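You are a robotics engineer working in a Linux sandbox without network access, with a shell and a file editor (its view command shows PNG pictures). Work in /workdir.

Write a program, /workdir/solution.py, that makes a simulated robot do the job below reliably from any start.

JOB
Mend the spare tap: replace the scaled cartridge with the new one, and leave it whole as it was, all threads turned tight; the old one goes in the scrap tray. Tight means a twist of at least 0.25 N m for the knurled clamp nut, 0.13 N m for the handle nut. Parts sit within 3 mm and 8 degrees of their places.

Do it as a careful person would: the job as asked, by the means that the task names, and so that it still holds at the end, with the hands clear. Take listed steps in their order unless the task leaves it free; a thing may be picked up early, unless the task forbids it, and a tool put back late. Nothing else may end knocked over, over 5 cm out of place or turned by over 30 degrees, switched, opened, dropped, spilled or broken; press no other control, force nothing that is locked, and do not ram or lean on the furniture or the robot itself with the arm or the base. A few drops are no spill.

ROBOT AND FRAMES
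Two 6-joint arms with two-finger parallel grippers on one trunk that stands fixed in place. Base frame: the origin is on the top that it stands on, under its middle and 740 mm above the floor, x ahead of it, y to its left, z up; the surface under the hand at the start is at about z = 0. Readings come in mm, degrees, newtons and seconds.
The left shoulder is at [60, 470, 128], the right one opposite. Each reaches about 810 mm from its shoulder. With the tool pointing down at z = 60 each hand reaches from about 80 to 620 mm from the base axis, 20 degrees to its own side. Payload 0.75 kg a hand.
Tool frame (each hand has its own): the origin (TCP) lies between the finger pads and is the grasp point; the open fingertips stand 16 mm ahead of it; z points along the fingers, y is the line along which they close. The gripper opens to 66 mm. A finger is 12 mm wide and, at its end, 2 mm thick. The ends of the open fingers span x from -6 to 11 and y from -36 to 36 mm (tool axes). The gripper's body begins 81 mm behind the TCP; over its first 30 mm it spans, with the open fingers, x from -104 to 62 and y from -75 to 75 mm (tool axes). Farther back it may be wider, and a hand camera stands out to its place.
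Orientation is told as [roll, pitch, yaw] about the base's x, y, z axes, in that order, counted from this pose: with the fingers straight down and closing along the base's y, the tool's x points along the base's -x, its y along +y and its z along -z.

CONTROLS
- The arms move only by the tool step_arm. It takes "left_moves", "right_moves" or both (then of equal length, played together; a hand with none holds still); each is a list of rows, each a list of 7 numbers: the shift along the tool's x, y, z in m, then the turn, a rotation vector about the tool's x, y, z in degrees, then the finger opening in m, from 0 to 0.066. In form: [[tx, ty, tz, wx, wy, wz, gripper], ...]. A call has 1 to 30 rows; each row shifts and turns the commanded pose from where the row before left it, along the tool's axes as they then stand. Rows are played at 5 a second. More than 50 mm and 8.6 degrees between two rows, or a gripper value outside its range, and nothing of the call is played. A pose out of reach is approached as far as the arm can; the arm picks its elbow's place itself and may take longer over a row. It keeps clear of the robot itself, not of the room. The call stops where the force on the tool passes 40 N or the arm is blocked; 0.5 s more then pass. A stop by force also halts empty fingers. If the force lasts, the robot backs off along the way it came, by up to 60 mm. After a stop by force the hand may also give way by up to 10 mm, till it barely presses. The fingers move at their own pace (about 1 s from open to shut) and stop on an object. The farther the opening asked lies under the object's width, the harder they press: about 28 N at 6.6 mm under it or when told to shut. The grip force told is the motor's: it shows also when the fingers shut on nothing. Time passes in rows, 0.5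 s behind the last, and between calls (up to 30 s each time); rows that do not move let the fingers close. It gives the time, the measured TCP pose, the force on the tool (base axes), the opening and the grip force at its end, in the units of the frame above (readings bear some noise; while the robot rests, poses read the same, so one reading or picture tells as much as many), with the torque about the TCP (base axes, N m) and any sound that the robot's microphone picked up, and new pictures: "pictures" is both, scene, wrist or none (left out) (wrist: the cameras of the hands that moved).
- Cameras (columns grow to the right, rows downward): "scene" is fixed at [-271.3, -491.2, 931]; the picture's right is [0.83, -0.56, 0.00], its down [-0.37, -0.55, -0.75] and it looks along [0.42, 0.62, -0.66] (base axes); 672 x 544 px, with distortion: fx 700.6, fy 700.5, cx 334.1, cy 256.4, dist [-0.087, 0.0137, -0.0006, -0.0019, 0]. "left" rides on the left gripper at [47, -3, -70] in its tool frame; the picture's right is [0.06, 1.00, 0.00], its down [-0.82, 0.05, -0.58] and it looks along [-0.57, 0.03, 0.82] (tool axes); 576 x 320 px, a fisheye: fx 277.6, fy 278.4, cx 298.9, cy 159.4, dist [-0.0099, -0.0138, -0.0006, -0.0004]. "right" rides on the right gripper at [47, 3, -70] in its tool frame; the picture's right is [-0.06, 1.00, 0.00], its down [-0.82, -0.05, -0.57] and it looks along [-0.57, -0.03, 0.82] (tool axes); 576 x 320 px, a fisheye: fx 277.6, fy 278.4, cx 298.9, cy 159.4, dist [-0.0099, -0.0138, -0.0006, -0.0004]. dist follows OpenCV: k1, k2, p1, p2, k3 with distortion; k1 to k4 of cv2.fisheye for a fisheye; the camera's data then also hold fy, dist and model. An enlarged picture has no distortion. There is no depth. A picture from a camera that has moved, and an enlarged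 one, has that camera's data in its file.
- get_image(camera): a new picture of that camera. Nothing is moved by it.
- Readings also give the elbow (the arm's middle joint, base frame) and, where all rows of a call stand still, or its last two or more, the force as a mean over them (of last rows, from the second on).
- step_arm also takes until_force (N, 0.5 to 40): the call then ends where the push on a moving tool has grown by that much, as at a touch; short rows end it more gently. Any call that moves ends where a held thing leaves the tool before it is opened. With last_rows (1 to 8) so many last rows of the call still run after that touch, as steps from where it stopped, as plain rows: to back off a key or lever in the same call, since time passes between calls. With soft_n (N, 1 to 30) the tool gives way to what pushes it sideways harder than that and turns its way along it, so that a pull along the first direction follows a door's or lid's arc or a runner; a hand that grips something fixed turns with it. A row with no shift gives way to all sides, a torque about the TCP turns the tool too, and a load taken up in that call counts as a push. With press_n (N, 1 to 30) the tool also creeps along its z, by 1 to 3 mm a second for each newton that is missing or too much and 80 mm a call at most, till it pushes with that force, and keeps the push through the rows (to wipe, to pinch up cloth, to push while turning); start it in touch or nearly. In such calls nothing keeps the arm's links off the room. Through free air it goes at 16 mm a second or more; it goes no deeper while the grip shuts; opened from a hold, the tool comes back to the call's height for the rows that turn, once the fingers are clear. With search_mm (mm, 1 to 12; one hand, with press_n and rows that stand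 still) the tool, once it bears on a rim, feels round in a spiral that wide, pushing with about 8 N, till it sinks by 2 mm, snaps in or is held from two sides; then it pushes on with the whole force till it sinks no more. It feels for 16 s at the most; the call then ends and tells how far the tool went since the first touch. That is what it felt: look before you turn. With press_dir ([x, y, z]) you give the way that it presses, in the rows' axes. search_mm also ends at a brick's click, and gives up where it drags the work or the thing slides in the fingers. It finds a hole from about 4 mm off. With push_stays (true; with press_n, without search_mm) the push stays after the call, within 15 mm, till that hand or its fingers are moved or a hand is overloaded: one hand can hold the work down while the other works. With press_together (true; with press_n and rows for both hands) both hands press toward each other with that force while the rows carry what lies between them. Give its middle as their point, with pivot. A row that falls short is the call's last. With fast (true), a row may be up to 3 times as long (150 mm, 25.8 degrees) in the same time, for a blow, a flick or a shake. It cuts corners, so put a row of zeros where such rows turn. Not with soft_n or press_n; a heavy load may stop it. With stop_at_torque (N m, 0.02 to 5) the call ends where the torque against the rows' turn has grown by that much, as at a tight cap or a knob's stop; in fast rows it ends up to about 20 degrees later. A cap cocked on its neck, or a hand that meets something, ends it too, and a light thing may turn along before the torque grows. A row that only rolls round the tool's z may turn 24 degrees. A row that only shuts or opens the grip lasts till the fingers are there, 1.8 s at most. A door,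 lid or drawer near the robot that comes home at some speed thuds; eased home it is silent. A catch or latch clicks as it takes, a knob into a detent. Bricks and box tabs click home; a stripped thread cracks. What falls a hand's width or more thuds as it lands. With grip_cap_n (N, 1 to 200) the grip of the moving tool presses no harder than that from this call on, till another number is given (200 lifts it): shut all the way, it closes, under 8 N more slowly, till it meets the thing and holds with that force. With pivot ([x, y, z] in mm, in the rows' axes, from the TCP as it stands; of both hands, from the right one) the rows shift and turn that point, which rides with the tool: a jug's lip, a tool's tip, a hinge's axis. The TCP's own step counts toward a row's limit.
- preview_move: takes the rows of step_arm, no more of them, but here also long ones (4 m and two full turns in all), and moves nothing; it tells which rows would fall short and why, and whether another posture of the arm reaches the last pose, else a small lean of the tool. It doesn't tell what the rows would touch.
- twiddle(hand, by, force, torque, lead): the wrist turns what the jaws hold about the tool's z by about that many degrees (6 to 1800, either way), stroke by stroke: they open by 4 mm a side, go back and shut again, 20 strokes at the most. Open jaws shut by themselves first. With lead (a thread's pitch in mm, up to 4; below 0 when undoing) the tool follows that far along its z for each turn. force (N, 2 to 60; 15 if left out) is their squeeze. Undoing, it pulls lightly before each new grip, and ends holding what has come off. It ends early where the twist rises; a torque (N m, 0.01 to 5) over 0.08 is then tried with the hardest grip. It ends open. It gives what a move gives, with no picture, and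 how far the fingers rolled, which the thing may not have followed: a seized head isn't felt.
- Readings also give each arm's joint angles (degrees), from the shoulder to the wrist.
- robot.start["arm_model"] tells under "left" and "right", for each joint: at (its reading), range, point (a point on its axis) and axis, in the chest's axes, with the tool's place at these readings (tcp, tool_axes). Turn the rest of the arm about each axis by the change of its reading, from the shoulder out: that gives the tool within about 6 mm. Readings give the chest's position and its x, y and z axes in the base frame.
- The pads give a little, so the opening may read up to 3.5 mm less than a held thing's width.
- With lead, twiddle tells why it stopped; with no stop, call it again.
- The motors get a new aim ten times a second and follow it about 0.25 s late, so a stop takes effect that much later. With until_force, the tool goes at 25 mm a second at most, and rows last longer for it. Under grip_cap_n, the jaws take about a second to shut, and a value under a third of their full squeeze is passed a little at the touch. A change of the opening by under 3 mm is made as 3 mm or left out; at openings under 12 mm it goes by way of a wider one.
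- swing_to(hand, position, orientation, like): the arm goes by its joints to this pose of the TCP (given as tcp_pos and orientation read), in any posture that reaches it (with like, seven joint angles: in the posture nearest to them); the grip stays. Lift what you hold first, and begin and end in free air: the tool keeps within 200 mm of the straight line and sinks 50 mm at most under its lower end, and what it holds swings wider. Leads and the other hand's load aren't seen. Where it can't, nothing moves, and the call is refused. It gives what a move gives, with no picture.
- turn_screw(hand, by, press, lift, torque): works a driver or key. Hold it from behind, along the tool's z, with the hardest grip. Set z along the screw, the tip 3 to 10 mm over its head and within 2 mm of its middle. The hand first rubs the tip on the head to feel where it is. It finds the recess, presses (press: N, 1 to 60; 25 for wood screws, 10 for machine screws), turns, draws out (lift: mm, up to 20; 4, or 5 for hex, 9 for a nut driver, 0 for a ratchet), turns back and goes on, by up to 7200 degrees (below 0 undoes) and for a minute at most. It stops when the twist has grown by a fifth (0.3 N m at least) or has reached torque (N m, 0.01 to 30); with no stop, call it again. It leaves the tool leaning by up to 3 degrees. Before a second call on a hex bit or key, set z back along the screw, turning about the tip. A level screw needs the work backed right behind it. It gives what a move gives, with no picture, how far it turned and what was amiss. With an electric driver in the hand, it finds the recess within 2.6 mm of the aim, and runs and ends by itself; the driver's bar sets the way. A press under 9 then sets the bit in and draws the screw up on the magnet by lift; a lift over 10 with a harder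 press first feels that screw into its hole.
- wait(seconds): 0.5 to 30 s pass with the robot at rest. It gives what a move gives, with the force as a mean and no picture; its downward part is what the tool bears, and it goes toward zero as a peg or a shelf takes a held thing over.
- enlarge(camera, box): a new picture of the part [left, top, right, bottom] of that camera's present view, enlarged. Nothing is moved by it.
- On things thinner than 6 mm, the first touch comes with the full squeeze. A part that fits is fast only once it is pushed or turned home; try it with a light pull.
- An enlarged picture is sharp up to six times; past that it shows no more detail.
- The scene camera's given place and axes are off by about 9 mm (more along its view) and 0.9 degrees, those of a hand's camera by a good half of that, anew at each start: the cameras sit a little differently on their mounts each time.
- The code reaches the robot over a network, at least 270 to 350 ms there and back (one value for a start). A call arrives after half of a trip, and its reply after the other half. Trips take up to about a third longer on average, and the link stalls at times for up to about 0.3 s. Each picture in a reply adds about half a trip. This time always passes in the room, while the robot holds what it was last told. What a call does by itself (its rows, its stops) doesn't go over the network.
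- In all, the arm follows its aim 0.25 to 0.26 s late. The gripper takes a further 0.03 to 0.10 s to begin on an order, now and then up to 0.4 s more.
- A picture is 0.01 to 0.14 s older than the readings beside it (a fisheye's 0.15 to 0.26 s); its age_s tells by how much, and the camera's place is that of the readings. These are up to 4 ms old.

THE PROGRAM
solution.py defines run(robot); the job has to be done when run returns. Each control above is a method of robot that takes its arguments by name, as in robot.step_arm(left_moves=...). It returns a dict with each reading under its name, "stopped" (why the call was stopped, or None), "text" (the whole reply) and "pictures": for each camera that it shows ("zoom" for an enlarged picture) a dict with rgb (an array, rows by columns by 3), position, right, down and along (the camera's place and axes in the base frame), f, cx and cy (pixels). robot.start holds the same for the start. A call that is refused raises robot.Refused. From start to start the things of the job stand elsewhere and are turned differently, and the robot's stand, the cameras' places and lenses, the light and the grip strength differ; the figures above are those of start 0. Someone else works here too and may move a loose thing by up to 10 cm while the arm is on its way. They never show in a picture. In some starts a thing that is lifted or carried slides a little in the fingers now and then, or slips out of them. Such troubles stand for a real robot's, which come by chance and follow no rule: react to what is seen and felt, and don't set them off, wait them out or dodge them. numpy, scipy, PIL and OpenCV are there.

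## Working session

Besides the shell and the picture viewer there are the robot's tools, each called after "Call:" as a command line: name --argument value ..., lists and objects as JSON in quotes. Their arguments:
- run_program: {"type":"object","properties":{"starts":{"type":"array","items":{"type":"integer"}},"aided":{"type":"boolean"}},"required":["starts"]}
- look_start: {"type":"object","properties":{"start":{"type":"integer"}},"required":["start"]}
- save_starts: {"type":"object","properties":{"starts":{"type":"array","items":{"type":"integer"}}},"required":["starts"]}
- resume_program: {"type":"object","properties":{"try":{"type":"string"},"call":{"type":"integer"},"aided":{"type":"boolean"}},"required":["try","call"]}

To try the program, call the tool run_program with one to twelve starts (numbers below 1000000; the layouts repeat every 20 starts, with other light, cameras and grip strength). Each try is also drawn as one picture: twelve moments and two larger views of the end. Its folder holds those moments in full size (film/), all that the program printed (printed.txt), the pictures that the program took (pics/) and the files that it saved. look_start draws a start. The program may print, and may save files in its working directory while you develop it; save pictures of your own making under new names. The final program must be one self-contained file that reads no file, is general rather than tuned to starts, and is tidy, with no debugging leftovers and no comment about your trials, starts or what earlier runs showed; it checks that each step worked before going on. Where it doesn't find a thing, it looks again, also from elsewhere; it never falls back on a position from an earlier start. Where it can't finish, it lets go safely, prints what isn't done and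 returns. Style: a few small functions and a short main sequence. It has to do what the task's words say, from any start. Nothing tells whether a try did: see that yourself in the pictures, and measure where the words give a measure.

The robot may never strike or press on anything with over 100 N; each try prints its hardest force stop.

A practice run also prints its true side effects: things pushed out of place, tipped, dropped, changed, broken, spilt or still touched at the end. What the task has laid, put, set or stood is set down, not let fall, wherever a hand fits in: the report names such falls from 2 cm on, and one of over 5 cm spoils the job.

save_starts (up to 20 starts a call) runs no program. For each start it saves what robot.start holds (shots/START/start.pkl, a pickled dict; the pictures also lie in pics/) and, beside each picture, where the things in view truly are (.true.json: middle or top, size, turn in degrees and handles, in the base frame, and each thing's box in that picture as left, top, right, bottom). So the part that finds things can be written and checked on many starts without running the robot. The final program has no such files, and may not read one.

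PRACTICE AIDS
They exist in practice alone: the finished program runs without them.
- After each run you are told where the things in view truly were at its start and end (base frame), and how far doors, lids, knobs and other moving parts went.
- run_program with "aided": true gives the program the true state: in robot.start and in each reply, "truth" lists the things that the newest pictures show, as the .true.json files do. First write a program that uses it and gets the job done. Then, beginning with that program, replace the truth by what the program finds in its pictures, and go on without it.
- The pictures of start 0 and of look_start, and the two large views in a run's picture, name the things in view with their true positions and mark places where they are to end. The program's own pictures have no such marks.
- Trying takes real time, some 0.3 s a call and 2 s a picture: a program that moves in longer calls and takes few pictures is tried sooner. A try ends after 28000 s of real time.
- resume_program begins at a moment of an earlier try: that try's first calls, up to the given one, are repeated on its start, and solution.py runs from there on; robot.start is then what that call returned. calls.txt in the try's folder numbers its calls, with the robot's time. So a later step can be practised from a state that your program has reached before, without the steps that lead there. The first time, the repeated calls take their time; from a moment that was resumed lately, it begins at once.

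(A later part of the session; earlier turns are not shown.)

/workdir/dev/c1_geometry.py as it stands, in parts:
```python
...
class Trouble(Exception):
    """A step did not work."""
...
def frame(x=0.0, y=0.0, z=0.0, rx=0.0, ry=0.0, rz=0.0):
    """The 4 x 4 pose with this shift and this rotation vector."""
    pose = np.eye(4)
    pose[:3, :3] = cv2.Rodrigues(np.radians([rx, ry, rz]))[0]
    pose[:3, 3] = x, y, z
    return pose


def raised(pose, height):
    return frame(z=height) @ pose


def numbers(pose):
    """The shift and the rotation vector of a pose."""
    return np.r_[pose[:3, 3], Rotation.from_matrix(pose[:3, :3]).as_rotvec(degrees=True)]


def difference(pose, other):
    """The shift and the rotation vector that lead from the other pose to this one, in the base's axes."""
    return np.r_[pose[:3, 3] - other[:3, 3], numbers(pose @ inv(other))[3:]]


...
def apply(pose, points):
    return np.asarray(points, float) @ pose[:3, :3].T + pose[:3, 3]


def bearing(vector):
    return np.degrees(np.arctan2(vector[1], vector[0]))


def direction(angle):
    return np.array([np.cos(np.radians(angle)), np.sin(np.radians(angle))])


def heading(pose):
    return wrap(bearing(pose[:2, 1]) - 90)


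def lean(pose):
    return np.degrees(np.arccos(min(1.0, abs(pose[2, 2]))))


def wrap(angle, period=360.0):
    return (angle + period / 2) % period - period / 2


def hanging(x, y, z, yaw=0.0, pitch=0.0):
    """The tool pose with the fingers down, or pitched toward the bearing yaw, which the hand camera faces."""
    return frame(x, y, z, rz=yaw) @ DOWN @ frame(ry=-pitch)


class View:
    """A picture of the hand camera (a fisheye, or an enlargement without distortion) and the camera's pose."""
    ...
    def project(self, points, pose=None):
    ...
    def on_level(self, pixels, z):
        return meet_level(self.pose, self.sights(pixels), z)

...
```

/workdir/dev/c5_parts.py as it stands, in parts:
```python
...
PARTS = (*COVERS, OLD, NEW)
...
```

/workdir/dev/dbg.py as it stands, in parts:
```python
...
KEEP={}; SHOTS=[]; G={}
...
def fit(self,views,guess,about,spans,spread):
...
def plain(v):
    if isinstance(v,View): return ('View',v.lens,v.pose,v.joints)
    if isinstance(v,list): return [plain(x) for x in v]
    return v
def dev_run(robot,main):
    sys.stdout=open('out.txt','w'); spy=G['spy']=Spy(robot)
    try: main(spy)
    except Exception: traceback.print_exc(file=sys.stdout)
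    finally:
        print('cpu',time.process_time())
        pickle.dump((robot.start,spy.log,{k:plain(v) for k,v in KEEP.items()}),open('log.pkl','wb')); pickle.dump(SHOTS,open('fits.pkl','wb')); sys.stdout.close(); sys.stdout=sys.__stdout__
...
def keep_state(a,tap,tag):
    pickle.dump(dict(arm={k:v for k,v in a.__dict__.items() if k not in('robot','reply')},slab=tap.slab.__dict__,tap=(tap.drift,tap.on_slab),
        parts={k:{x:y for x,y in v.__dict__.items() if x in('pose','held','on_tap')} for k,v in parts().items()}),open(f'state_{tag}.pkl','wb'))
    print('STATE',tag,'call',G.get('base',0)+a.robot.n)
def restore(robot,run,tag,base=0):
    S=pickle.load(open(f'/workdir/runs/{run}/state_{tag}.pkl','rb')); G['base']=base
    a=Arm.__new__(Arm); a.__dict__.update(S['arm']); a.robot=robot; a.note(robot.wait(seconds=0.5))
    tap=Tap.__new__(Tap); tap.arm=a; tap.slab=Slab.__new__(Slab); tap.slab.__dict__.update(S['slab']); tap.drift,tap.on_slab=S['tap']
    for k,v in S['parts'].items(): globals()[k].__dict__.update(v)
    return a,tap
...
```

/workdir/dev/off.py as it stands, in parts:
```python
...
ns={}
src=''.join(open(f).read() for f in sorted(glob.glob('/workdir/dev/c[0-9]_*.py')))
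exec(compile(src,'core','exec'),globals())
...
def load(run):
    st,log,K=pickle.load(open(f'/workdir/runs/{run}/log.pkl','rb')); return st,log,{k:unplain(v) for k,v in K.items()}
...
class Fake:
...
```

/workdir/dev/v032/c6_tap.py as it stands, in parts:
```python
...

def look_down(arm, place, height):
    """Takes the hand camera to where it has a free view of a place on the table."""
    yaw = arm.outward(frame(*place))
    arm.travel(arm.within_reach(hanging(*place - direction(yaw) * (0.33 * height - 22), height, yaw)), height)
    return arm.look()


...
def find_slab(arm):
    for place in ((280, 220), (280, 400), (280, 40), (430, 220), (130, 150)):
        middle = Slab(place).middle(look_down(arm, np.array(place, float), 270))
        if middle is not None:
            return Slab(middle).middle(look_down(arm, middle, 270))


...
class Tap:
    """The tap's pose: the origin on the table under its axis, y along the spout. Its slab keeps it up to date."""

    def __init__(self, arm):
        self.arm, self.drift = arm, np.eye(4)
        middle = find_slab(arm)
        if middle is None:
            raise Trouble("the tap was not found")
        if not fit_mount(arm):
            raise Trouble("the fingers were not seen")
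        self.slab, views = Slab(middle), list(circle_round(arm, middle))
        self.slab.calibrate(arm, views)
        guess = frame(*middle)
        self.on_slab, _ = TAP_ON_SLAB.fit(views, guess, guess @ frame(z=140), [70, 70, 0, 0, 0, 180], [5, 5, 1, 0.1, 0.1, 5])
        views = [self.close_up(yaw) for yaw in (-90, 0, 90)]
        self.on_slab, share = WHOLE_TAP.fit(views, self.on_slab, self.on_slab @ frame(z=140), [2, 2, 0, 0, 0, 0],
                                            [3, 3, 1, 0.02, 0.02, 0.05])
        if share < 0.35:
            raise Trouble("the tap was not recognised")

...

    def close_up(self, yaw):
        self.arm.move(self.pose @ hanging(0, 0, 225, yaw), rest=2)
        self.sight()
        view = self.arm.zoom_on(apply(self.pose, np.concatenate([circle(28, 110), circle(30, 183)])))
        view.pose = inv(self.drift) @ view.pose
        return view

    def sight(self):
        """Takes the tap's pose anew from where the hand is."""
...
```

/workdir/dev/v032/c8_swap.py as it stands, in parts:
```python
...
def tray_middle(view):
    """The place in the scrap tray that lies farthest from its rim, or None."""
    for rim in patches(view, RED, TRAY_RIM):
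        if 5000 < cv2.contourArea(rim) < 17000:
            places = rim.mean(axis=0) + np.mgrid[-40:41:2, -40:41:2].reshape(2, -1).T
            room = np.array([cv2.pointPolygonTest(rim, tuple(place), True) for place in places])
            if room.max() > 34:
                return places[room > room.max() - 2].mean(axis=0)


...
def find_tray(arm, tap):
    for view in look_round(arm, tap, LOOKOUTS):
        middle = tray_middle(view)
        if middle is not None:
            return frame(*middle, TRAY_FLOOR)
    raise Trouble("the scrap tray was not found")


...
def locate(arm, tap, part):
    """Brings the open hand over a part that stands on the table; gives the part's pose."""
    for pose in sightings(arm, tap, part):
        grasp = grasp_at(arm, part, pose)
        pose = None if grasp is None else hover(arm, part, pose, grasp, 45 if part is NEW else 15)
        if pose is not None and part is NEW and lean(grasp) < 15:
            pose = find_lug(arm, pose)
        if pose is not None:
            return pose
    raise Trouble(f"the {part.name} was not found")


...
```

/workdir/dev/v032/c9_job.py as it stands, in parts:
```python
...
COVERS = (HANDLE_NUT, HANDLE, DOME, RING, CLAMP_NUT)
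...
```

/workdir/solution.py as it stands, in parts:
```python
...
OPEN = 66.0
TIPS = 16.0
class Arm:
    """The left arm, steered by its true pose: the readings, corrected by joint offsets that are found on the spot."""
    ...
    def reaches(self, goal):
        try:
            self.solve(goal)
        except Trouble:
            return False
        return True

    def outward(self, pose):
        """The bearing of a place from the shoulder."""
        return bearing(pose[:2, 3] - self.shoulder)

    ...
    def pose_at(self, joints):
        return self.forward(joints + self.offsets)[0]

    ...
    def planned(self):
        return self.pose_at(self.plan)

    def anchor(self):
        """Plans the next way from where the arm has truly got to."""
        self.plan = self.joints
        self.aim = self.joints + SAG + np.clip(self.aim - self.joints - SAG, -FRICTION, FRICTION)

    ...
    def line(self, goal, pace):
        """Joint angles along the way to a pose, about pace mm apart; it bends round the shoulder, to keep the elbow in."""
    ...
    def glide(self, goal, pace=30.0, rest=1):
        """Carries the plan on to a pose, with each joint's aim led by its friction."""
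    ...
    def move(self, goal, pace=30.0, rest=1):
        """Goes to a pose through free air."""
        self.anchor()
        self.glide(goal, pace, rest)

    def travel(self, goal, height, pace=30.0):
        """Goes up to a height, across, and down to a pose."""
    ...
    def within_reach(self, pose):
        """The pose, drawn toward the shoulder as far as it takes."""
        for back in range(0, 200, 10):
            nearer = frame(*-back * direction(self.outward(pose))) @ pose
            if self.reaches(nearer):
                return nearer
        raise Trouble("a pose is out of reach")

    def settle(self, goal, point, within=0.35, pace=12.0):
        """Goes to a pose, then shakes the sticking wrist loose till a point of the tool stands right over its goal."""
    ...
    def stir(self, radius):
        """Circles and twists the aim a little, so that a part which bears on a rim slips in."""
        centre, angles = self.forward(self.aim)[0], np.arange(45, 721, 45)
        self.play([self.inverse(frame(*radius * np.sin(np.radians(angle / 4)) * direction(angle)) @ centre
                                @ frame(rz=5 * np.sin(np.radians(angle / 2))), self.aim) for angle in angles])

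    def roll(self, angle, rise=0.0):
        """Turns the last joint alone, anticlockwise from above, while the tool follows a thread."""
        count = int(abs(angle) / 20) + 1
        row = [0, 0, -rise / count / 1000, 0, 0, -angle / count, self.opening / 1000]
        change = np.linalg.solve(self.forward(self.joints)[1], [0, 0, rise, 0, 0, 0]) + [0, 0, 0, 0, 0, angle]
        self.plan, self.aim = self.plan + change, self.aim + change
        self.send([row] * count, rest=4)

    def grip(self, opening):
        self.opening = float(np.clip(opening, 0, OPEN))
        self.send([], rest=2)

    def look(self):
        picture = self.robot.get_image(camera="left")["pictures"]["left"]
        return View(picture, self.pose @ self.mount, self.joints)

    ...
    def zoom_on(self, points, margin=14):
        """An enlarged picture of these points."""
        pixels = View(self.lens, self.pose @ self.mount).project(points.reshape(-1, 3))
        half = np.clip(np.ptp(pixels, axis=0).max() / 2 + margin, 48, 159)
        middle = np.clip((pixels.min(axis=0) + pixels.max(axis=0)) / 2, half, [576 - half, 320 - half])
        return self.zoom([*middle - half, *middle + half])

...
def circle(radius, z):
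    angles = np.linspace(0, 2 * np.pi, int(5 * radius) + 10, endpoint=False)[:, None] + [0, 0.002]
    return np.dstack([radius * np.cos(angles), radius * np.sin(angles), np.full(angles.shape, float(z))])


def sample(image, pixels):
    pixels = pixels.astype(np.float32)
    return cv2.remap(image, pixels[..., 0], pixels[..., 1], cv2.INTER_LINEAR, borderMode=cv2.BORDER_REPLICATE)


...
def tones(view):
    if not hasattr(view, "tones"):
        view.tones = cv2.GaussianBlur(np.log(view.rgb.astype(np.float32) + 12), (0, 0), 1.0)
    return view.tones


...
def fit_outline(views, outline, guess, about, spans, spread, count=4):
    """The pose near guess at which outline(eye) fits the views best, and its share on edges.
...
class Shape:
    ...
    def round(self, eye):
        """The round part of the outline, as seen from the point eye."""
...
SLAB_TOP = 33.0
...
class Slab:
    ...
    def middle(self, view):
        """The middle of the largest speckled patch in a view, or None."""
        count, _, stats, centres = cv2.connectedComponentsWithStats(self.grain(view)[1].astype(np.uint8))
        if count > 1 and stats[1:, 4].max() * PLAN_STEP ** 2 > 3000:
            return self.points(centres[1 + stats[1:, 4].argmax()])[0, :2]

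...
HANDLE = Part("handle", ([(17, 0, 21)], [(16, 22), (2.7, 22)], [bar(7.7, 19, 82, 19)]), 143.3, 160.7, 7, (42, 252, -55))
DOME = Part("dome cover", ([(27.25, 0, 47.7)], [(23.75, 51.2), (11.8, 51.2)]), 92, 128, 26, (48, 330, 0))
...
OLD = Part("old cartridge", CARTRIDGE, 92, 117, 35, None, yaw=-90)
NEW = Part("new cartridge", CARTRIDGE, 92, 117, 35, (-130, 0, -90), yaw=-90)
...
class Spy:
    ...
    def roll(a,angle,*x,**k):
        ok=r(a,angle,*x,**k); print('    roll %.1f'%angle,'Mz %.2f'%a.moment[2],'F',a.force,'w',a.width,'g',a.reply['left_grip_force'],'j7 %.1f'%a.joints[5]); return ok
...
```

View /workdir/tmp/a.png

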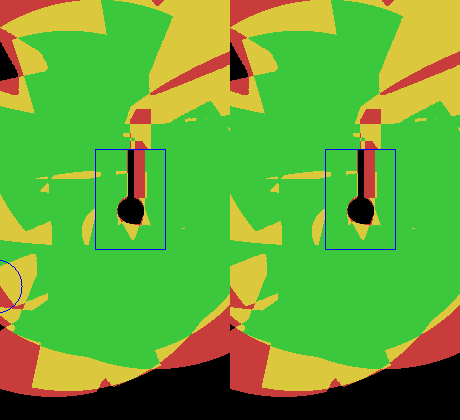

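```bash
cd /workdir; rm dev/c8_swap.py; python3 - <<'EOF'
def edit(p,*pairs):
    s=open(p).read()
    for a,b in pairs:
        assert s.count(a)==1,(p,a,s.count(a))
        s=s.replace(a,b)
    open(p,'w').write(s)
edit('dev/c6_tap.py',
('''    """The tap's pose: the origin on the table under its axis, y along the spout. Its slab keeps it up to date."""''',
'''    """The tap's pose: the origin on the table under its axis, y along the spout. Its slab keeps it up to date.

    survey holds views of the table round it as it was at first, and tray the place of the scrap tray.
    """'''),
("self.arm, self.drift = arm, np.eye(4)","self.arm, self.drift, self.survey, self.tray = arm, np.eye(4), [], None"),
('''def look_down(arm, place, height):
    """Takes the hand camera to where it has a free view of a place on the table."""
    yaw = arm.outward(frame(*place))
    arm.travel(arm.within_reach(hanging(*place - direction(yaw) * (0.33 * height - 22), height, yaw)), height)
    return arm.look()
''','''def overlooking(place, height, yaw):
    """The tool pose from which the hand camera has a free view of a place on the table."""
    return hanging(*place - direction(yaw) * (0.33 * height - 22), height, yaw)


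def look_down(arm, place):
    arm.travel(arm.within_reach(overlooking(place, 270, arm.outward(frame(*place)))), 270)
    return arm.look()
'''),
("look_down(arm, np.array(place, float), 270)","look_down(arm, np.array(place, float))"),
("look_down(arm, middle, 270)","look_down(arm, middle)"),
('''    def close_up(self, yaw):''','''    def bears(self, part):
        """Tells whether a part is known to be on the tap's axis."""
        return part.held is None and part.pose is not None and norm(part.pose[:2, 3] - self.pose[:2, 3]) < 25

    def close_up(self, yaw):'''))
EOF
cat > dev/c6a_room.py <<'EOF'


# ---------------------------------------------------------------- room for the hand

FIXTURES = (((-900, -900, -90), (900, 900, 0)), ((-70, -80, 0), (70, 120, SLAB_TOP)),      # table, slab
            ((-25, -25, 0), (25, 25, 117)), ((-11, 0, 0), (11, 161, 105)),                  # body, spout
            ((-900, 412, 0), (900, 900, 900)))                                              # side wall
MAST, TRAY = ((-55, -55, 0), (55, 55, 200)), ((-60, -60, 0), (60, 60, 22))
SPARE_SPOTS = ((-130, 0), (-130, -70), (-130, -140), (-60, -150), (0, -150), (60, -160), (-130, -220), (-60, -240), (20, -250))
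SLACK = 14.0


def hand_points(width):
    """Points on the fingers, shut on this width and open round it, and on the gripper's body, camera and wrist."""
    fingers = [(3 + x * (5 + 0.3 * back), side * (width / 2 + out), TIPS - back) for back in (0, 7, 15, 25, 40, 65)
               for x in (-1, 1) for side in (-1, 1) for out in (0, SLACK / 2 + 2 + 0.45 * back)]
    blocks = np.mgrid[-104:62:9j, -75:75:8j, -130:-81:2j], np.mgrid[30:65:2j, -20:20:3j, -80:-55:2j], np.mgrid[-40:40:3j, -40:40:3j, -260:-170:3j]
    return np.concatenate([fingers] + [block.reshape(3, -1).T for block in blocks])


def obstacles(tap, but):
    """Boxes (a pose and two corners) round all that is known to stand near, but for one part; the table comes first."""
    boxes = [(tap.pose, box) for box in FIXTURES] + [(np.eye(4), MAST)] + [(tap.tray, TRAY)]
    boxes += [(part.pose, box) for part in PARTS if part is not but for box in part.boxes]
    return [(pose, box) for pose, box in boxes if pose is not None]


def gaps(points, boxes):
    """How far each point is from the nearest box."""
    def gap(local, low, high):
        return norm(local - local.clip(low, high), axis=1)
    return np.min([gap(apply(inv(pose), points), *box) for pose, box in boxes], axis=0)


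def room(tap, part, pose, grasp):
    """The hand's room at a grasp of a part with this pose, from 0 to 2.5; under 1 is too little."""
    tool, points = pose @ grasp, hand_points(part.width)
    if tool[2, 2] > -0.55:
        return 0.0
    boxes = obstacles(tap, part) + [(pose, box) for box in part.boxes[1:]]
    x, _, z = apply(inv(tap.pose) @ tool, points).T
    toward_leaflet = (x - 0.58 * z).max() - 100
    return min(2.5, 2.5 - toward_leaflet / 55, (gaps(apply(tool, points), boxes) / (2.3 - 0.08 * points[:, 2])).min())


def usable(arm, tap, part, ways):
    """Those of these pairs (a pose of the part, a grasp) that the hand can take, the roomiest and most upright first."""
    scored = [(room(tap, part, pose, grasp), pose, grasp) for pose, grasp in ways]
    for space, pose, grasp in sorted(scored, key=lambda way: round(lean(way[1] @ way[2]) / 60 - way[0], 1)):
        if space >= 1 and all(arm.reaches(tool) for tool in (pose @ grasp, pose @ grasp @ frame(z=-50), raised(pose, 40) @ grasp)):
            yield pose, grasp


def free_places(tap, part, rest):
    """For its own spot and each spare one, the poses in which a part can rest there without touching anything."""
    for x, y, *yaw in (part.spot, *SPARE_SPOTS):
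        poses = [tap.pose @ frame(x, y, rz=turn) @ rest for turn in sum(yaw) + np.arange(0, 360, 15)]
        yield [pose for pose in poses if gaps(apply(pose, part.points), obstacles(tap, part)[1:]).min() > 20]
EOF
cat > dev/c7_hand.py <<'EOF'


# ---------------------------------------------------------------- handling a part

CARRY = 225.0
PINCH = frame(z=TIPS - 3)
STROKE = 320.0


def picture_of(arm, part, pose):
    return arm.zoom_on(apply(pose, part.points), margin=22)


def holds(arm, part):
    return arm.opening == 0 and abs(arm.width + 1 - part.width) < 2.5


def check_hold(arm, part):
    if not holds(arm, part):
        raise Trouble(f"the {part.name} is not in the fingers")


def close_on(arm, part, pose, grasp):
    """Takes a part that has this pose, with the tool at grasp in the part's frame."""
    arm.settle(pose @ grasp, PINCH)
    part.held = inv(grasp)
    arm.grip(0)
    check_hold(arm, part)


def inspect(arm, part):
    """Measures how the part lies in the fingers; tells whether it has slid."""
    check_hold(arm, part)
    guess = arm.pose @ part.held
    pose, share = part.fit([picture_of(arm, part, guess)], guess, arm.pose @ PINCH, [6, 0, 12, 0, 9, 10], [3, 0.3, 3, 0.5, 5, 5])
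    if share < 0.35:
        raise Trouble(f"the {part.name} was not recognised in the fingers")
    part.held = inv(arm.pose) @ pose
    return norm(difference(pose, guess) / [0.6, 0.6, 1.5, 2, 2, 4]) > 1


def loosen(arm):
    """Pulls lightly at what the fingers hold; tells whether it came along."""
    arm.anchor()
    start = arm.planned
    for height in np.arange(1.3, 16, 1.3):
        arm.glide(raised(start, height))
        if arm.force[2] < -14:
            break
        if arm.pose[2, 3] > start[2, 3] + 3:
            return True
    arm.glide(start)
    return False


def sink(arm, point, z, push=10.0):
    """Lowers a point of the tool in short steps till something bears the push or snaps; gives its height above z."""
    while True:
        gap = (arm.pose @ point)[2, 3] - z
        lag = arm.pose[2, 3] - arm.planned[2, 3]
        if arm.force[2] > push or lag > 22 or gap < -4 or "snap" in arm.reply["text"]:
            return gap
        arm.glide(raised(arm.planned, -2.0 if gap > 3 else -1.2))


def release(arm, part):
    if part.held is not None:
        part.pose, part.held = arm.pose @ part.held, None
    arm.grip(part.width + SLACK)


def let_go(arm, part):
    """Takes the load off a part that stands, and opens the fingers."""
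    arm.glide(raised(arm.planned, np.clip((arm.force[2] - 5) / 6, 0, 5)))
    release(arm, part)


def withdraw(arm, height):
    arm.move(arm.within_reach(raised(arm.pose, height)), 10)
    arm.grip(OPEN)


def set_down(arm, part, pose):
    """Rests the held part on the table or in the tray."""
    arm.travel(raised(pose, 30) @ inv(part.held), CARRY)
    inspect(arm, part)
    arm.settle(raised(pose, 8) @ inv(part.held), part.held, within=1.5)
    if sink(arm, part.held, pose[2, 3]) > 2:
        inspect(arm, part)
    if (arm.pose @ part.held)[2, 3] > pose[2, 3] + 4:
        raise Trouble(f"the {part.name} could not be set down")
    let_go(arm, part)
    withdraw(arm, apply(pose, part.points)[:, 2].max() - (arm.pose @ PINCH)[2, 3] + 14)


def place_for(arm, tap, part, grasp, rest):
    """A pose on a free spot in which a part can be rested from this grasp, or None."""
    for poses in free_places(tap, part, rest):
        for pose, _ in usable(arm, tap, part, [(pose, grasp) for pose in poses]):
            return pose


def park(arm, tap, part):
    """Sets the held part down on its own spot, or on another if that is taken or out of reach."""
    grasp = inv(part.held)
    own = tap.pose @ frame(*part.spot[:2], rz=part.spot[2] + heading(part.grasp) - heading(grasp))
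    free = gaps(apply(own, part.points), obstacles(tap, part)[1:]).min() > 12 and any(usable(arm, tap, part, [(own, grasp)]))
    places = [own] if free else (place_for(arm, tap, part, grasp, rest) for rest in part.rests)
    pose = next((place for place in places if place is not None), None)
    if pose is None:
        raise Trouble(f"there is no free spot for the {part.name}")
    set_down(arm, part, pose)


# ---------------------------------------------------------------- work on the tap

def seen_on_tap(arm, tap, part):
    """The pose of a part on the tap's axis, seated or not, or None if it isn't there."""
    arm.travel(tap.pose @ hanging(0, 0, 215, 90), CARRY)
    play = (part.mouth - part.seat) / 2
    guess = tap.sight() @ frame(z=part.seat + play)
    pose, share = part.fit([picture_of(arm, part, guess)], guess, guess, [1, 1, play + 3, 0, 0, 0], [1, 1, 4, 1, 1, 3])
    return pose if share > 0.45 else None


def above_seat(tap, part):
    return (inv(tap.pose) @ part.pose)[2, 3] - part.seat


def take_off(arm, tap, part, grasp):
    """Takes a part off the tap, unscrewing it if it is a nut."""
    height = part.seat + above_seat(tap, part)
    arm.travel(tap.pose @ hanging(0, 0, min(height + part.tips + 60, CARRY), heading(grasp)), CARRY)
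    if part.thread:
        unscrew(arm, tap, part)
    else:
        pose = tap.sight() @ frame(z=height)
        if lean(grasp) > 5:
            arm.move(arm.within_reach(raised(pose, 45) @ grasp))
        close_on(arm, part, pose, grasp)
        if not loosen(arm):
            raise Trouble(f"the {part.name} does not come off")
    arm.move(raised(arm.pose, min(30, CARRY - arm.pose[2, 3])), 6)
    arm.move(arm.within_reach(raised(arm.pose, CARRY - arm.pose[2, 3])), 6)
    check_hold(arm, part)


def begin_stroke(arm, tap, nut, height, turn):
    """Takes a nut that is so high above its seat, with the wrist free to turn it by a stroke, anticlockwise if turn is 1."""
    yaw = arm.outward(tap.pose) - turn * STROKE / 2
    arm.roll(-turn * STROKE / 2 - arm.joints[5] - arm.offsets[5])
    close_on(arm, nut, tap.sight() @ frame(z=nut.seat + height, rz=yaw - heading(tap.pose @ nut.grasp)), nut.grasp)


def unscrew(arm, tap, nut):
    pitch, length, _ = nut.thread
    rise, start = pitch * STROKE / 360, above_seat(tap, nut)
    for height in start + rise * np.arange(9):
        begin_stroke(arm, tap, nut, min(height, max(start, length)), 1)
        arm.roll(STROKE, rise)
        if height + rise > length and loosen(arm):
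            return
        release(arm, nut)
    raise Trouble(f"the {nut.name} does not come off")


def align(arm, tap, part, z, within):
    """Holds the part over the tap's axis with its foot at z, anew if it has slid in the fingers meanwhile."""
    for _ in range(3):
        arm.settle(tap.sight() @ frame(z=z) @ inv(part.held), part.held, within, pace=6)
        if not inspect(arm, part):
            return


def put_on(arm, tap, part):
    """Lowers the held part into its place on the tap; a nut comes to rest on its thread."""
    over = 126 if part is NEW else 180
    arm.travel(tap.pose @ frame(z=over + 8) @ inv(part.held), CARRY)
    inspect(arm, part)
    if part.mouth + 10 < over:
        align(arm, tap, part, over, 0.8)
    align(arm, tap, part, part.mouth + 2, 0.4)
    rest = tap.pose[2, 3] + part.seat + (part.thread[1] if part.thread else 0)
    for radius in (1, 1.5, 2, 2.5, 3, 3):
        sink(arm, part.held, rest)
        inspect(arm, part)
        if (arm.pose @ part.held)[2, 3] < rest + 2.5:
            return let_go(arm, part)
        arm.stir(radius)
    raise Trouble(f"the {part.name} does not go on")


def press_home(arm, tap, part):
    """Presses on a part's top with the fingertips till it snaps in."""
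    top, tips = part.seat + part.height, frame(x=3.3, z=TIPS)
    arm.grip(34)
    arm.settle(tap.sight() @ hanging(0, 0, top + 5, 90) @ inv(tips), tips, 0.8)
    sink(arm, tips, tap.pose[2, 3] + top, 30)


def screw_on(arm, tap, nut):
    """Runs a nut down its thread, in ever shorter steps as the twist grows, till it is well past tight."""
    pitch, length, tight = nut.thread
    turned = twist = firm = 0
    for end in STROKE * np.arange(1, 7):
        begin_stroke(arm, tap, nut, max(0, length - pitch * turned / 360), -1)
        arm.glide(raised(arm.planned, -1.0))
        while turned < end and firm < 8 and twist < 1.5 * tight + 0.08:
            step = min(end - turned, STROKE if end < 1000 else np.interp(twist, [0.08, 0.2], [15, 2]))
            arm.roll(-step, -pitch * step / 360)
            turned, twist = turned + step, arm.moment[2]
            firm += twist > tight + 0.06
        release(arm, nut)
        if firm == 8 or twist >= 1.5 * tight + 0.08:
            return
    raise Trouble(f"the {nut.name} does not come tight")
EOF
cat > dev/c8_table.py <<'EOF'


# ---------------------------------------------------------------- finding things on the table

RED, BLUE = 2, 221
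TRAY_FLOOR, TRAY_RIM = 4.0, 22.0
LOOKOUTS = ((-50, -20, 330, -90, 12), (-50, -20, 330, -90, 32), (-80, 40, 280, -90, 0), (-20, -100, 280, -130, 10),
            (-110, -60, 300, -50, 15), (-90, 0, 280, 0, -10), (-70, 100, 280, 90, 0), (-20, 290, 280, 0, 0),
            (70, 150, 280, -90, 0), (50, 0, 280, -90, 0))


def look_round(arm, tap):
    for lookout in LOOKOUTS:
        arm.travel(arm.within_reach(tap.pose @ hanging(*lookout)), CARRY)
        yield arm.look()


def coloured(view, hue):
    colours = cv2.cvtColor(cv2.GaussianBlur(view.rgb, (0, 0), 0.7), cv2.COLOR_RGB2HSV_FULL).astype(float)
    return ((abs(wrap(colours[..., 0] * 360 / 256 - hue)) < 12) & (colours[..., 1] > 90) & (colours[..., 2] > 25)).astype(np.uint8)


def changed(view, before):
    """Where a view differs from an earlier one that was taken from nearly the same pose."""
    pixels = np.indices(view.rgb.shape[1::-1]).T
    shifted = sample(tones(before), before.project(view.on_level(pixels.reshape(-1, 2), 15)).reshape(pixels.shape))
    near = np.ones((3, 3))
    gap = np.min([np.maximum(tones(view) - cv2.dilate(then, near), cv2.erode(then, near) - tones(view)).max(axis=2)
                  for then in (shifted, tones(before))], axis=0)
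    return (cv2.blur((gap > 0.1).astype(np.float32), (7, 7)) > 0.3).astype(np.uint8)


def patches(view, mask, z):
    """The hulls, on the level z, of the patches of a mask."""
    mask = cv2.morphologyEx(mask, cv2.MORPH_CLOSE, np.ones((5, 5)))
    lines = [line[:, 0] for line in cv2.findContours(mask, cv2.RETR_EXTERNAL, cv2.CHAIN_APPROX_NONE)[0] if len(line) > 8]
    return [cv2.convexHull(view.on_level(line, z)[:, :2].astype(np.float32))[:, 0] for line in lines]


def small_things(view, mask):
    """The places of a mask's patches that are near and about as large as a part."""
    places = [frame(*(hull.min(axis=0) + hull.max(axis=0)) / 2) for hull in patches(view, mask, 18) if 120 < cv2.contourArea(hull) < 9000]
    sights = [apply(inv(view.pose), place[:3, 3]) for place in places]
    return [place for place, sight in zip(places, sights) if norm(sight) < 600 and norm(sight[:2]) < sight[2]]


def tray_place(view):
    """The place in the scrap tray that lies farthest from its rim, or None."""
    for rim in patches(view, coloured(view, RED), TRAY_RIM):
        if 5000 < cv2.contourArea(rim) < 17000:
            places = rim.mean(axis=0) + np.mgrid[-40:41:2, -40:41:2].reshape(2, -1).T
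            depth = np.array([cv2.pointPolygonTest(rim, tuple(place), True) for place in places])
            if depth.max() > 34:
                return frame(*places[depth > depth.max() - 2].mean(axis=0), TRAY_FLOOR)


def find_tray(arm, tap):
    for view in look_round(arm, tap):
        tap.tray = tray_place(view)
        if tap.tray is not None:
            return
    raise Trouble("the scrap tray was not found")


def survey(arm, tap):
    """Looks at the table all round the tap, and notes the parts, the tray and the new cartridge."""
    for part in (*COVERS, OLD):
        part.pose = tap.pose @ frame(z=part.seat)
    for view in look_round(arm, tap):
        tap.survey.append(view)
        if tap.tray is None:
            tap.tray = tray_place(view)
        if NEW.pose is None:
            fits = [NEW.fit([picture_of(arm, NEW, place)], place, place, [20, 20, 0, 0, 0, 180], [5, 5, 1, 0.1, 0.1, 5])
                    for place in small_things(view, coloured(view, BLUE))]
            NEW.pose = max([(None, 0.45), *fits], key=lambda fit: fit[1])[0]


def views_of(arm, tap, place):
    """Wide and enlarged views of a place from two sides, on which the tap does not hide it."""
    toward = bearing(tap.pose[:2, 3] - place[:2, 3])
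    tools = [overlooking(place[:2, 3], CARRY, toward + turn) for turn in (60, -60, 0, 120, -120, 180)]
    for tool in [tool for tool in tools if room(tap, DOME, tool, np.eye(4)) >= 1 and arm.reaches(tool)][:2]:
        arm.travel(tool, CARRY)
        yield arm.look(), arm.zoom_on(apply(place, circle(65, 15)), margin=0)


def recognise(tap, part, place, wide, close):
    """The resting pose near a place that fits these views of a part best, and its share on edges."""
    x, y, _ = apply(inv(tap.pose), place[:3, 3])
    levels = [0] * bool(abs(x) > 55 or abs(y - 20) > 85) + [SLAB_TOP] * bool(abs(x) < 85 and abs(y - 20) < 115)
    outline, fits = part.whole if part is HANDLE else part.round, []
    for level, rest in itertools.product(levels, part.rests):
        turns = part is HANDLE or lean(rest) > 45
        for yaw in range(0, 360 if turns else 1, 45):
            about = raised(place, level + 12)
            pose, _ = fit_outline(wide, outline, raised(place, level) @ frame(rz=yaw) @ rest, about,
                                  [24, 24, 0, 0, 0, 22 * turns], [3, 3, 0.1, 0.1, 0.1, 5 * turns + 0.01], count=2)
            about = frame(*(pose @ part.middle)[:3, 3])
            fits.append(fit_outline(close, outline, pose, about, [2, 2, 0, 0, 0, 0], [3, 3, 1.5, 2, 2, 5 * turns + 0.01], count=1))
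    return max(fits, key=lambda fit: fit[1])


def suspects(arm, tap, part):
    """Places where a lost part may lie, as the table has changed there since the survey; the likeliest come first."""
    last = (tap.pose if part.pose is None else part.pose)[:2, 3]
    known = [(other.pose @ other.middle)[:2, 3] for other in PARTS if other is not part and other.pose is not None] + [tap.pose[:2, 3]]
    for before in sorted(tap.survey, key=lambda view: norm(view.on_level([(288, 70)], 0)[0, :2] - last)):
        arm.travel(arm.pose_at(before.joints), CARRY)
        view = arm.look()
        places = small_things(view, changed(view, before) | coloured(view, BLUE) * (part is NEW))
        for place in sorted(places, key=lambda place: norm(place[:2, 3] - last)):
            if norm(place[:2, 3] - last) < 450 and norm(known - place[:2, 3], axis=1).min() > 25:
                known.append(place[:2, 3])
                yield place


def search(arm, tap, part):
    """Finds a part that has fallen or been moved: on the tap, or anywhere round it."""
    pose = seen_on_tap(arm, tap, part) if tap.bears(part) else None
    for place in suspects(arm, tap, part) if pose is None else ():
        views = list(views_of(arm, tap, place))
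        pose, share = recognise(tap, part, place, *zip(*views)) if views else (None, 0)
        if share > 0.5:
            break
    else:
        if pose is None or not tap.bears(part):
            raise Trouble(f"the {part.name} was not found")
    part.pose, part.lost = pose, False
EOF
cat > dev/e11.py <<'EOF'
def tpose(a,tap,name):
    for _ in range(2):
        for t in (a.robot.get_image(camera='scene').get('truth',[])+a.robot.get_image(camera='left').get('truth',[])):
            G['truth'][t['name']]=t
    return G['truth'][name]
NAMES={'handle nut':'handle nut','handle':'tap handle','dome cover':'dome cover','stop ring':'stop ring','clamp nut':'knurled clamp nut','old cartridge':'scaled cartridge','new cartridge':'new cartridge'}
def main(robot):
    a=Arm(robot); tap=Tap(a); survey(a,tap); KEEP['survey']=tap.survey; KEEP['T0']=tap.pose
    t0=np.array(tpose(a,tap,'handle nut')['centre']); print('tap',t0,'NEW',NEW.pose is not None,'tray',tap.tray is not None); keep_state(a,tap,'cal')
    rng=np.random.default_rng(int(abs(robot.start['left_tcp_pos'][0]*10+robot.start['left_tcp_pos'][2]*1000)))
    for part in (*COVERS,OLD):
        take_off(a,tap,part,part.grasp); inspect(a,part)
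        x,y=[(rng.uniform(-45,45),rng.uniform(40,140)),(rng.uniform(-30,40),rng.uniform(130,300)),(rng.uniform(-90,60),rng.uniform(-110,-40))][rng.integers(3)]
        a.move(a.within_reach(tap.pose@hanging(x,y,CARRY,rng.uniform(-90,90),rng.choice([0,0,20]))),rest=2)
        release(a,part); a.grip(OPEN); a.robot.wait(seconds=6); print('drop',part.name,'at',round(x),round(y))
        K=KEEP[part.name]=[]
        for before in tap.survey:
            a.travel(a.pose_at(before.joints),CARRY); K.append(a.look())
        t=tpose(a,tap,NAMES[part.name]); rel=np.array(t['centre'])-[t0[0],t0[1],0]; print('   lies',rel,'tilt',t['tilt'],'yaw',t['yaw'])
        place=frame(*apply(tap.pose,[rel[0],rel[1],0])[:2]+rng.uniform(-8,8,2))
        V=list(views_of(a,tap,place)); KEEP[part.name+' wide']=[v[0] for v in V]; KEEP[part.name+' close']=[v[1] for v in V]
        KEEP[part.name+' info']=dict(truth=t,rel=rel,place=place,T=tap.pose,last=part.pose)
        part.pose=frame(*apply(tap.pose,rel))@inv(part.middle)
        print('   absent',seen_on_tap(a,tap,part) is None); keep_state(a,tap,'dropped '+part.name)
    print('DONE')
def run(robot): dev_run(robot,main)
EOF
sed -i '1i import itertools\n' dev/c1_geometry.py
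python3 - <<'EOF'
s=open('/workdir/dev/dbg.py').read()
s=s.replace("tap=(tap.drift,tap.on_slab),","tap=(tap.drift,tap.on_slab,plain(tap.survey),tap.tray),").replace("in('pose','held','on_tap')","in('pose','held','lost')")
s=s.replace("tap.drift,tap.on_slab=S['tap']","tap.drift,tap.on_slab,V,tap.tray=S['tap']; tap.survey=[View(*v[1:]) for v in V]")
s=s.replace("sys.stdout=open('out.txt','w'); spy","sys.stdout=open('out.txt','w'); G['truth']={}; spy")
open('/workdir/dev/dbg.py','w').write(s)
EOF
cat > dev/mk.sh <<'EOF'
#!/bin/sh
cd /workdir; cat $(ls dev/c[0-9]*_*.py | LC_ALL=C sort) dev/dbg.py dev/$1.py > solution.py
EOF
sed -i "s#dev/c\[0-9\]_\*.py#dev/c[0-9]*_*.py#" dev/off.py; ls dev/c[0-9]*_*.py | LC_ALL=C sort | tr '\n' ' '
printf '\n' > dev/c9_job.py
sh dev/mk.sh e11; cat > tmp/t1.py <<'EOF'
exec(open('dev/off.py').read())
import time
for p in PARTS: print(p.name,p.middle[:3,3],p.width,[numbers(r).round(1).tolist() for r in p.rests][1:2],p.rests[0][:3,3])
st,log,K=load('032_start3'); a=Arm(Fake(st))
for tx,ty in((270,153),(320,203),(258,138)):
    tap=Tap.__new__(Tap); tap.drift=np.eye(4); tap.on_slab=frame(tx,ty); tap.tray=None
    for p in (*COVERS,OLD): p.pose=tap.pose@frame(z=p.seat)
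    for p in COVERS:
        own=tap.pose@frame(*p.spot[:2],rz=p.spot[2]); print(p.name,'gap %.1f'%gaps(apply(own,p.points),obstacles(tap,p)[1:]).min(),'room %.2f'%room(tap,p,own,p.grasp),any(usable(a,tap,p,[(own,p.grasp)])),end=' | '); p.pose=own
    print(); print([round(room(tap,p,p.pose,p.grasp),2) for p in COVERS])
EOF
python3 tmp/t1.py
```

```text
dev/c1_geometry.py dev/c2_arm.py dev/c3_edges.py dev/c4_slab.py dev/c5_parts.py dev/c6_tap.py dev/c6a_room.py dev/c7_hand.py dev/c8_table.py dev/c9_job.py handle nut [0. 0. 9.] 21.6 [[-9.0, 0.0, 10.8, 0.0, 90.0, 0.0]] [0. 0. 0.]
handle [ 0.  32.5 11. ] 34 [[-11.0, -32.3, 17.0, -4.7, 89.9, -4.7]] [ -0.   -33.72   2.37]
dome cover [ 0.   0.  25.6] 54.5 [[-25.6, 0.0, 27.2, 0.0, 90.0, 0.0]] [0. 0. 0.]
stop ring [0.   0.   5.15] 33.8 [[-5.2, 0.0, 16.9, 0.0, 90.0, 0.0]] [0. 0. 0.]
clamp nut [ 0.    0.   10.65] 47.4 [[-10.6, 0.0, 23.7, 0.0, 90.0, 0.0]] [0. 0. 0.]
old cartridge [ 0.   2.1 41. ] 20.8 [[-41.0, -2.1, 14.8, 0.0, 90.0, 0.0]] [ 0.  -2.1  0. ]
new cartridge [ 0.   2.1 41. ] 20.8 [[-41.0, -2.1, 14.8, 0.0, 90.0, 0.0]] [ 0.  -2.1  0. ]
handle nut gap 111.2 room 2.50 True | handle gap 16.3 room 0.62 False | dome cover gap 11.3 room 0.55 False | stop ring gap 20.8 room 1.14 True | clamp nut gap 11.2 room 0.55 False | 
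[np.float64(0.0), np.float64(0.62), np.float64(0.55), np.float64(1.14), np.float64(0.55)]
handle nut gap 111.2 room 2.50 True | handle gap 16.3 room 0.62 False | dome cover gap 11.3 room 0.55 False | stop ring gap 20.8 room 1.14 True | clamp nut gap 11.2 room 0.55 False | 
[np.float64(0.0), np.float64(0.62), np.float64(0.55), np.float64(1.14), np.float64(0.55)]
handle nut gap 111.2 room 2.50 True | handle gap 16.3 room 0.62 False | dome cover gap 11.3 room 0.55 False | stop ring gap 20.8 room 1.14 True | clamp nut gap 11.2 room 0.55 False | 
[np.float64(0.0), np.float64(0.62), np.float64(0.55), np.float64(1.14), np.float64(0.55)]
```

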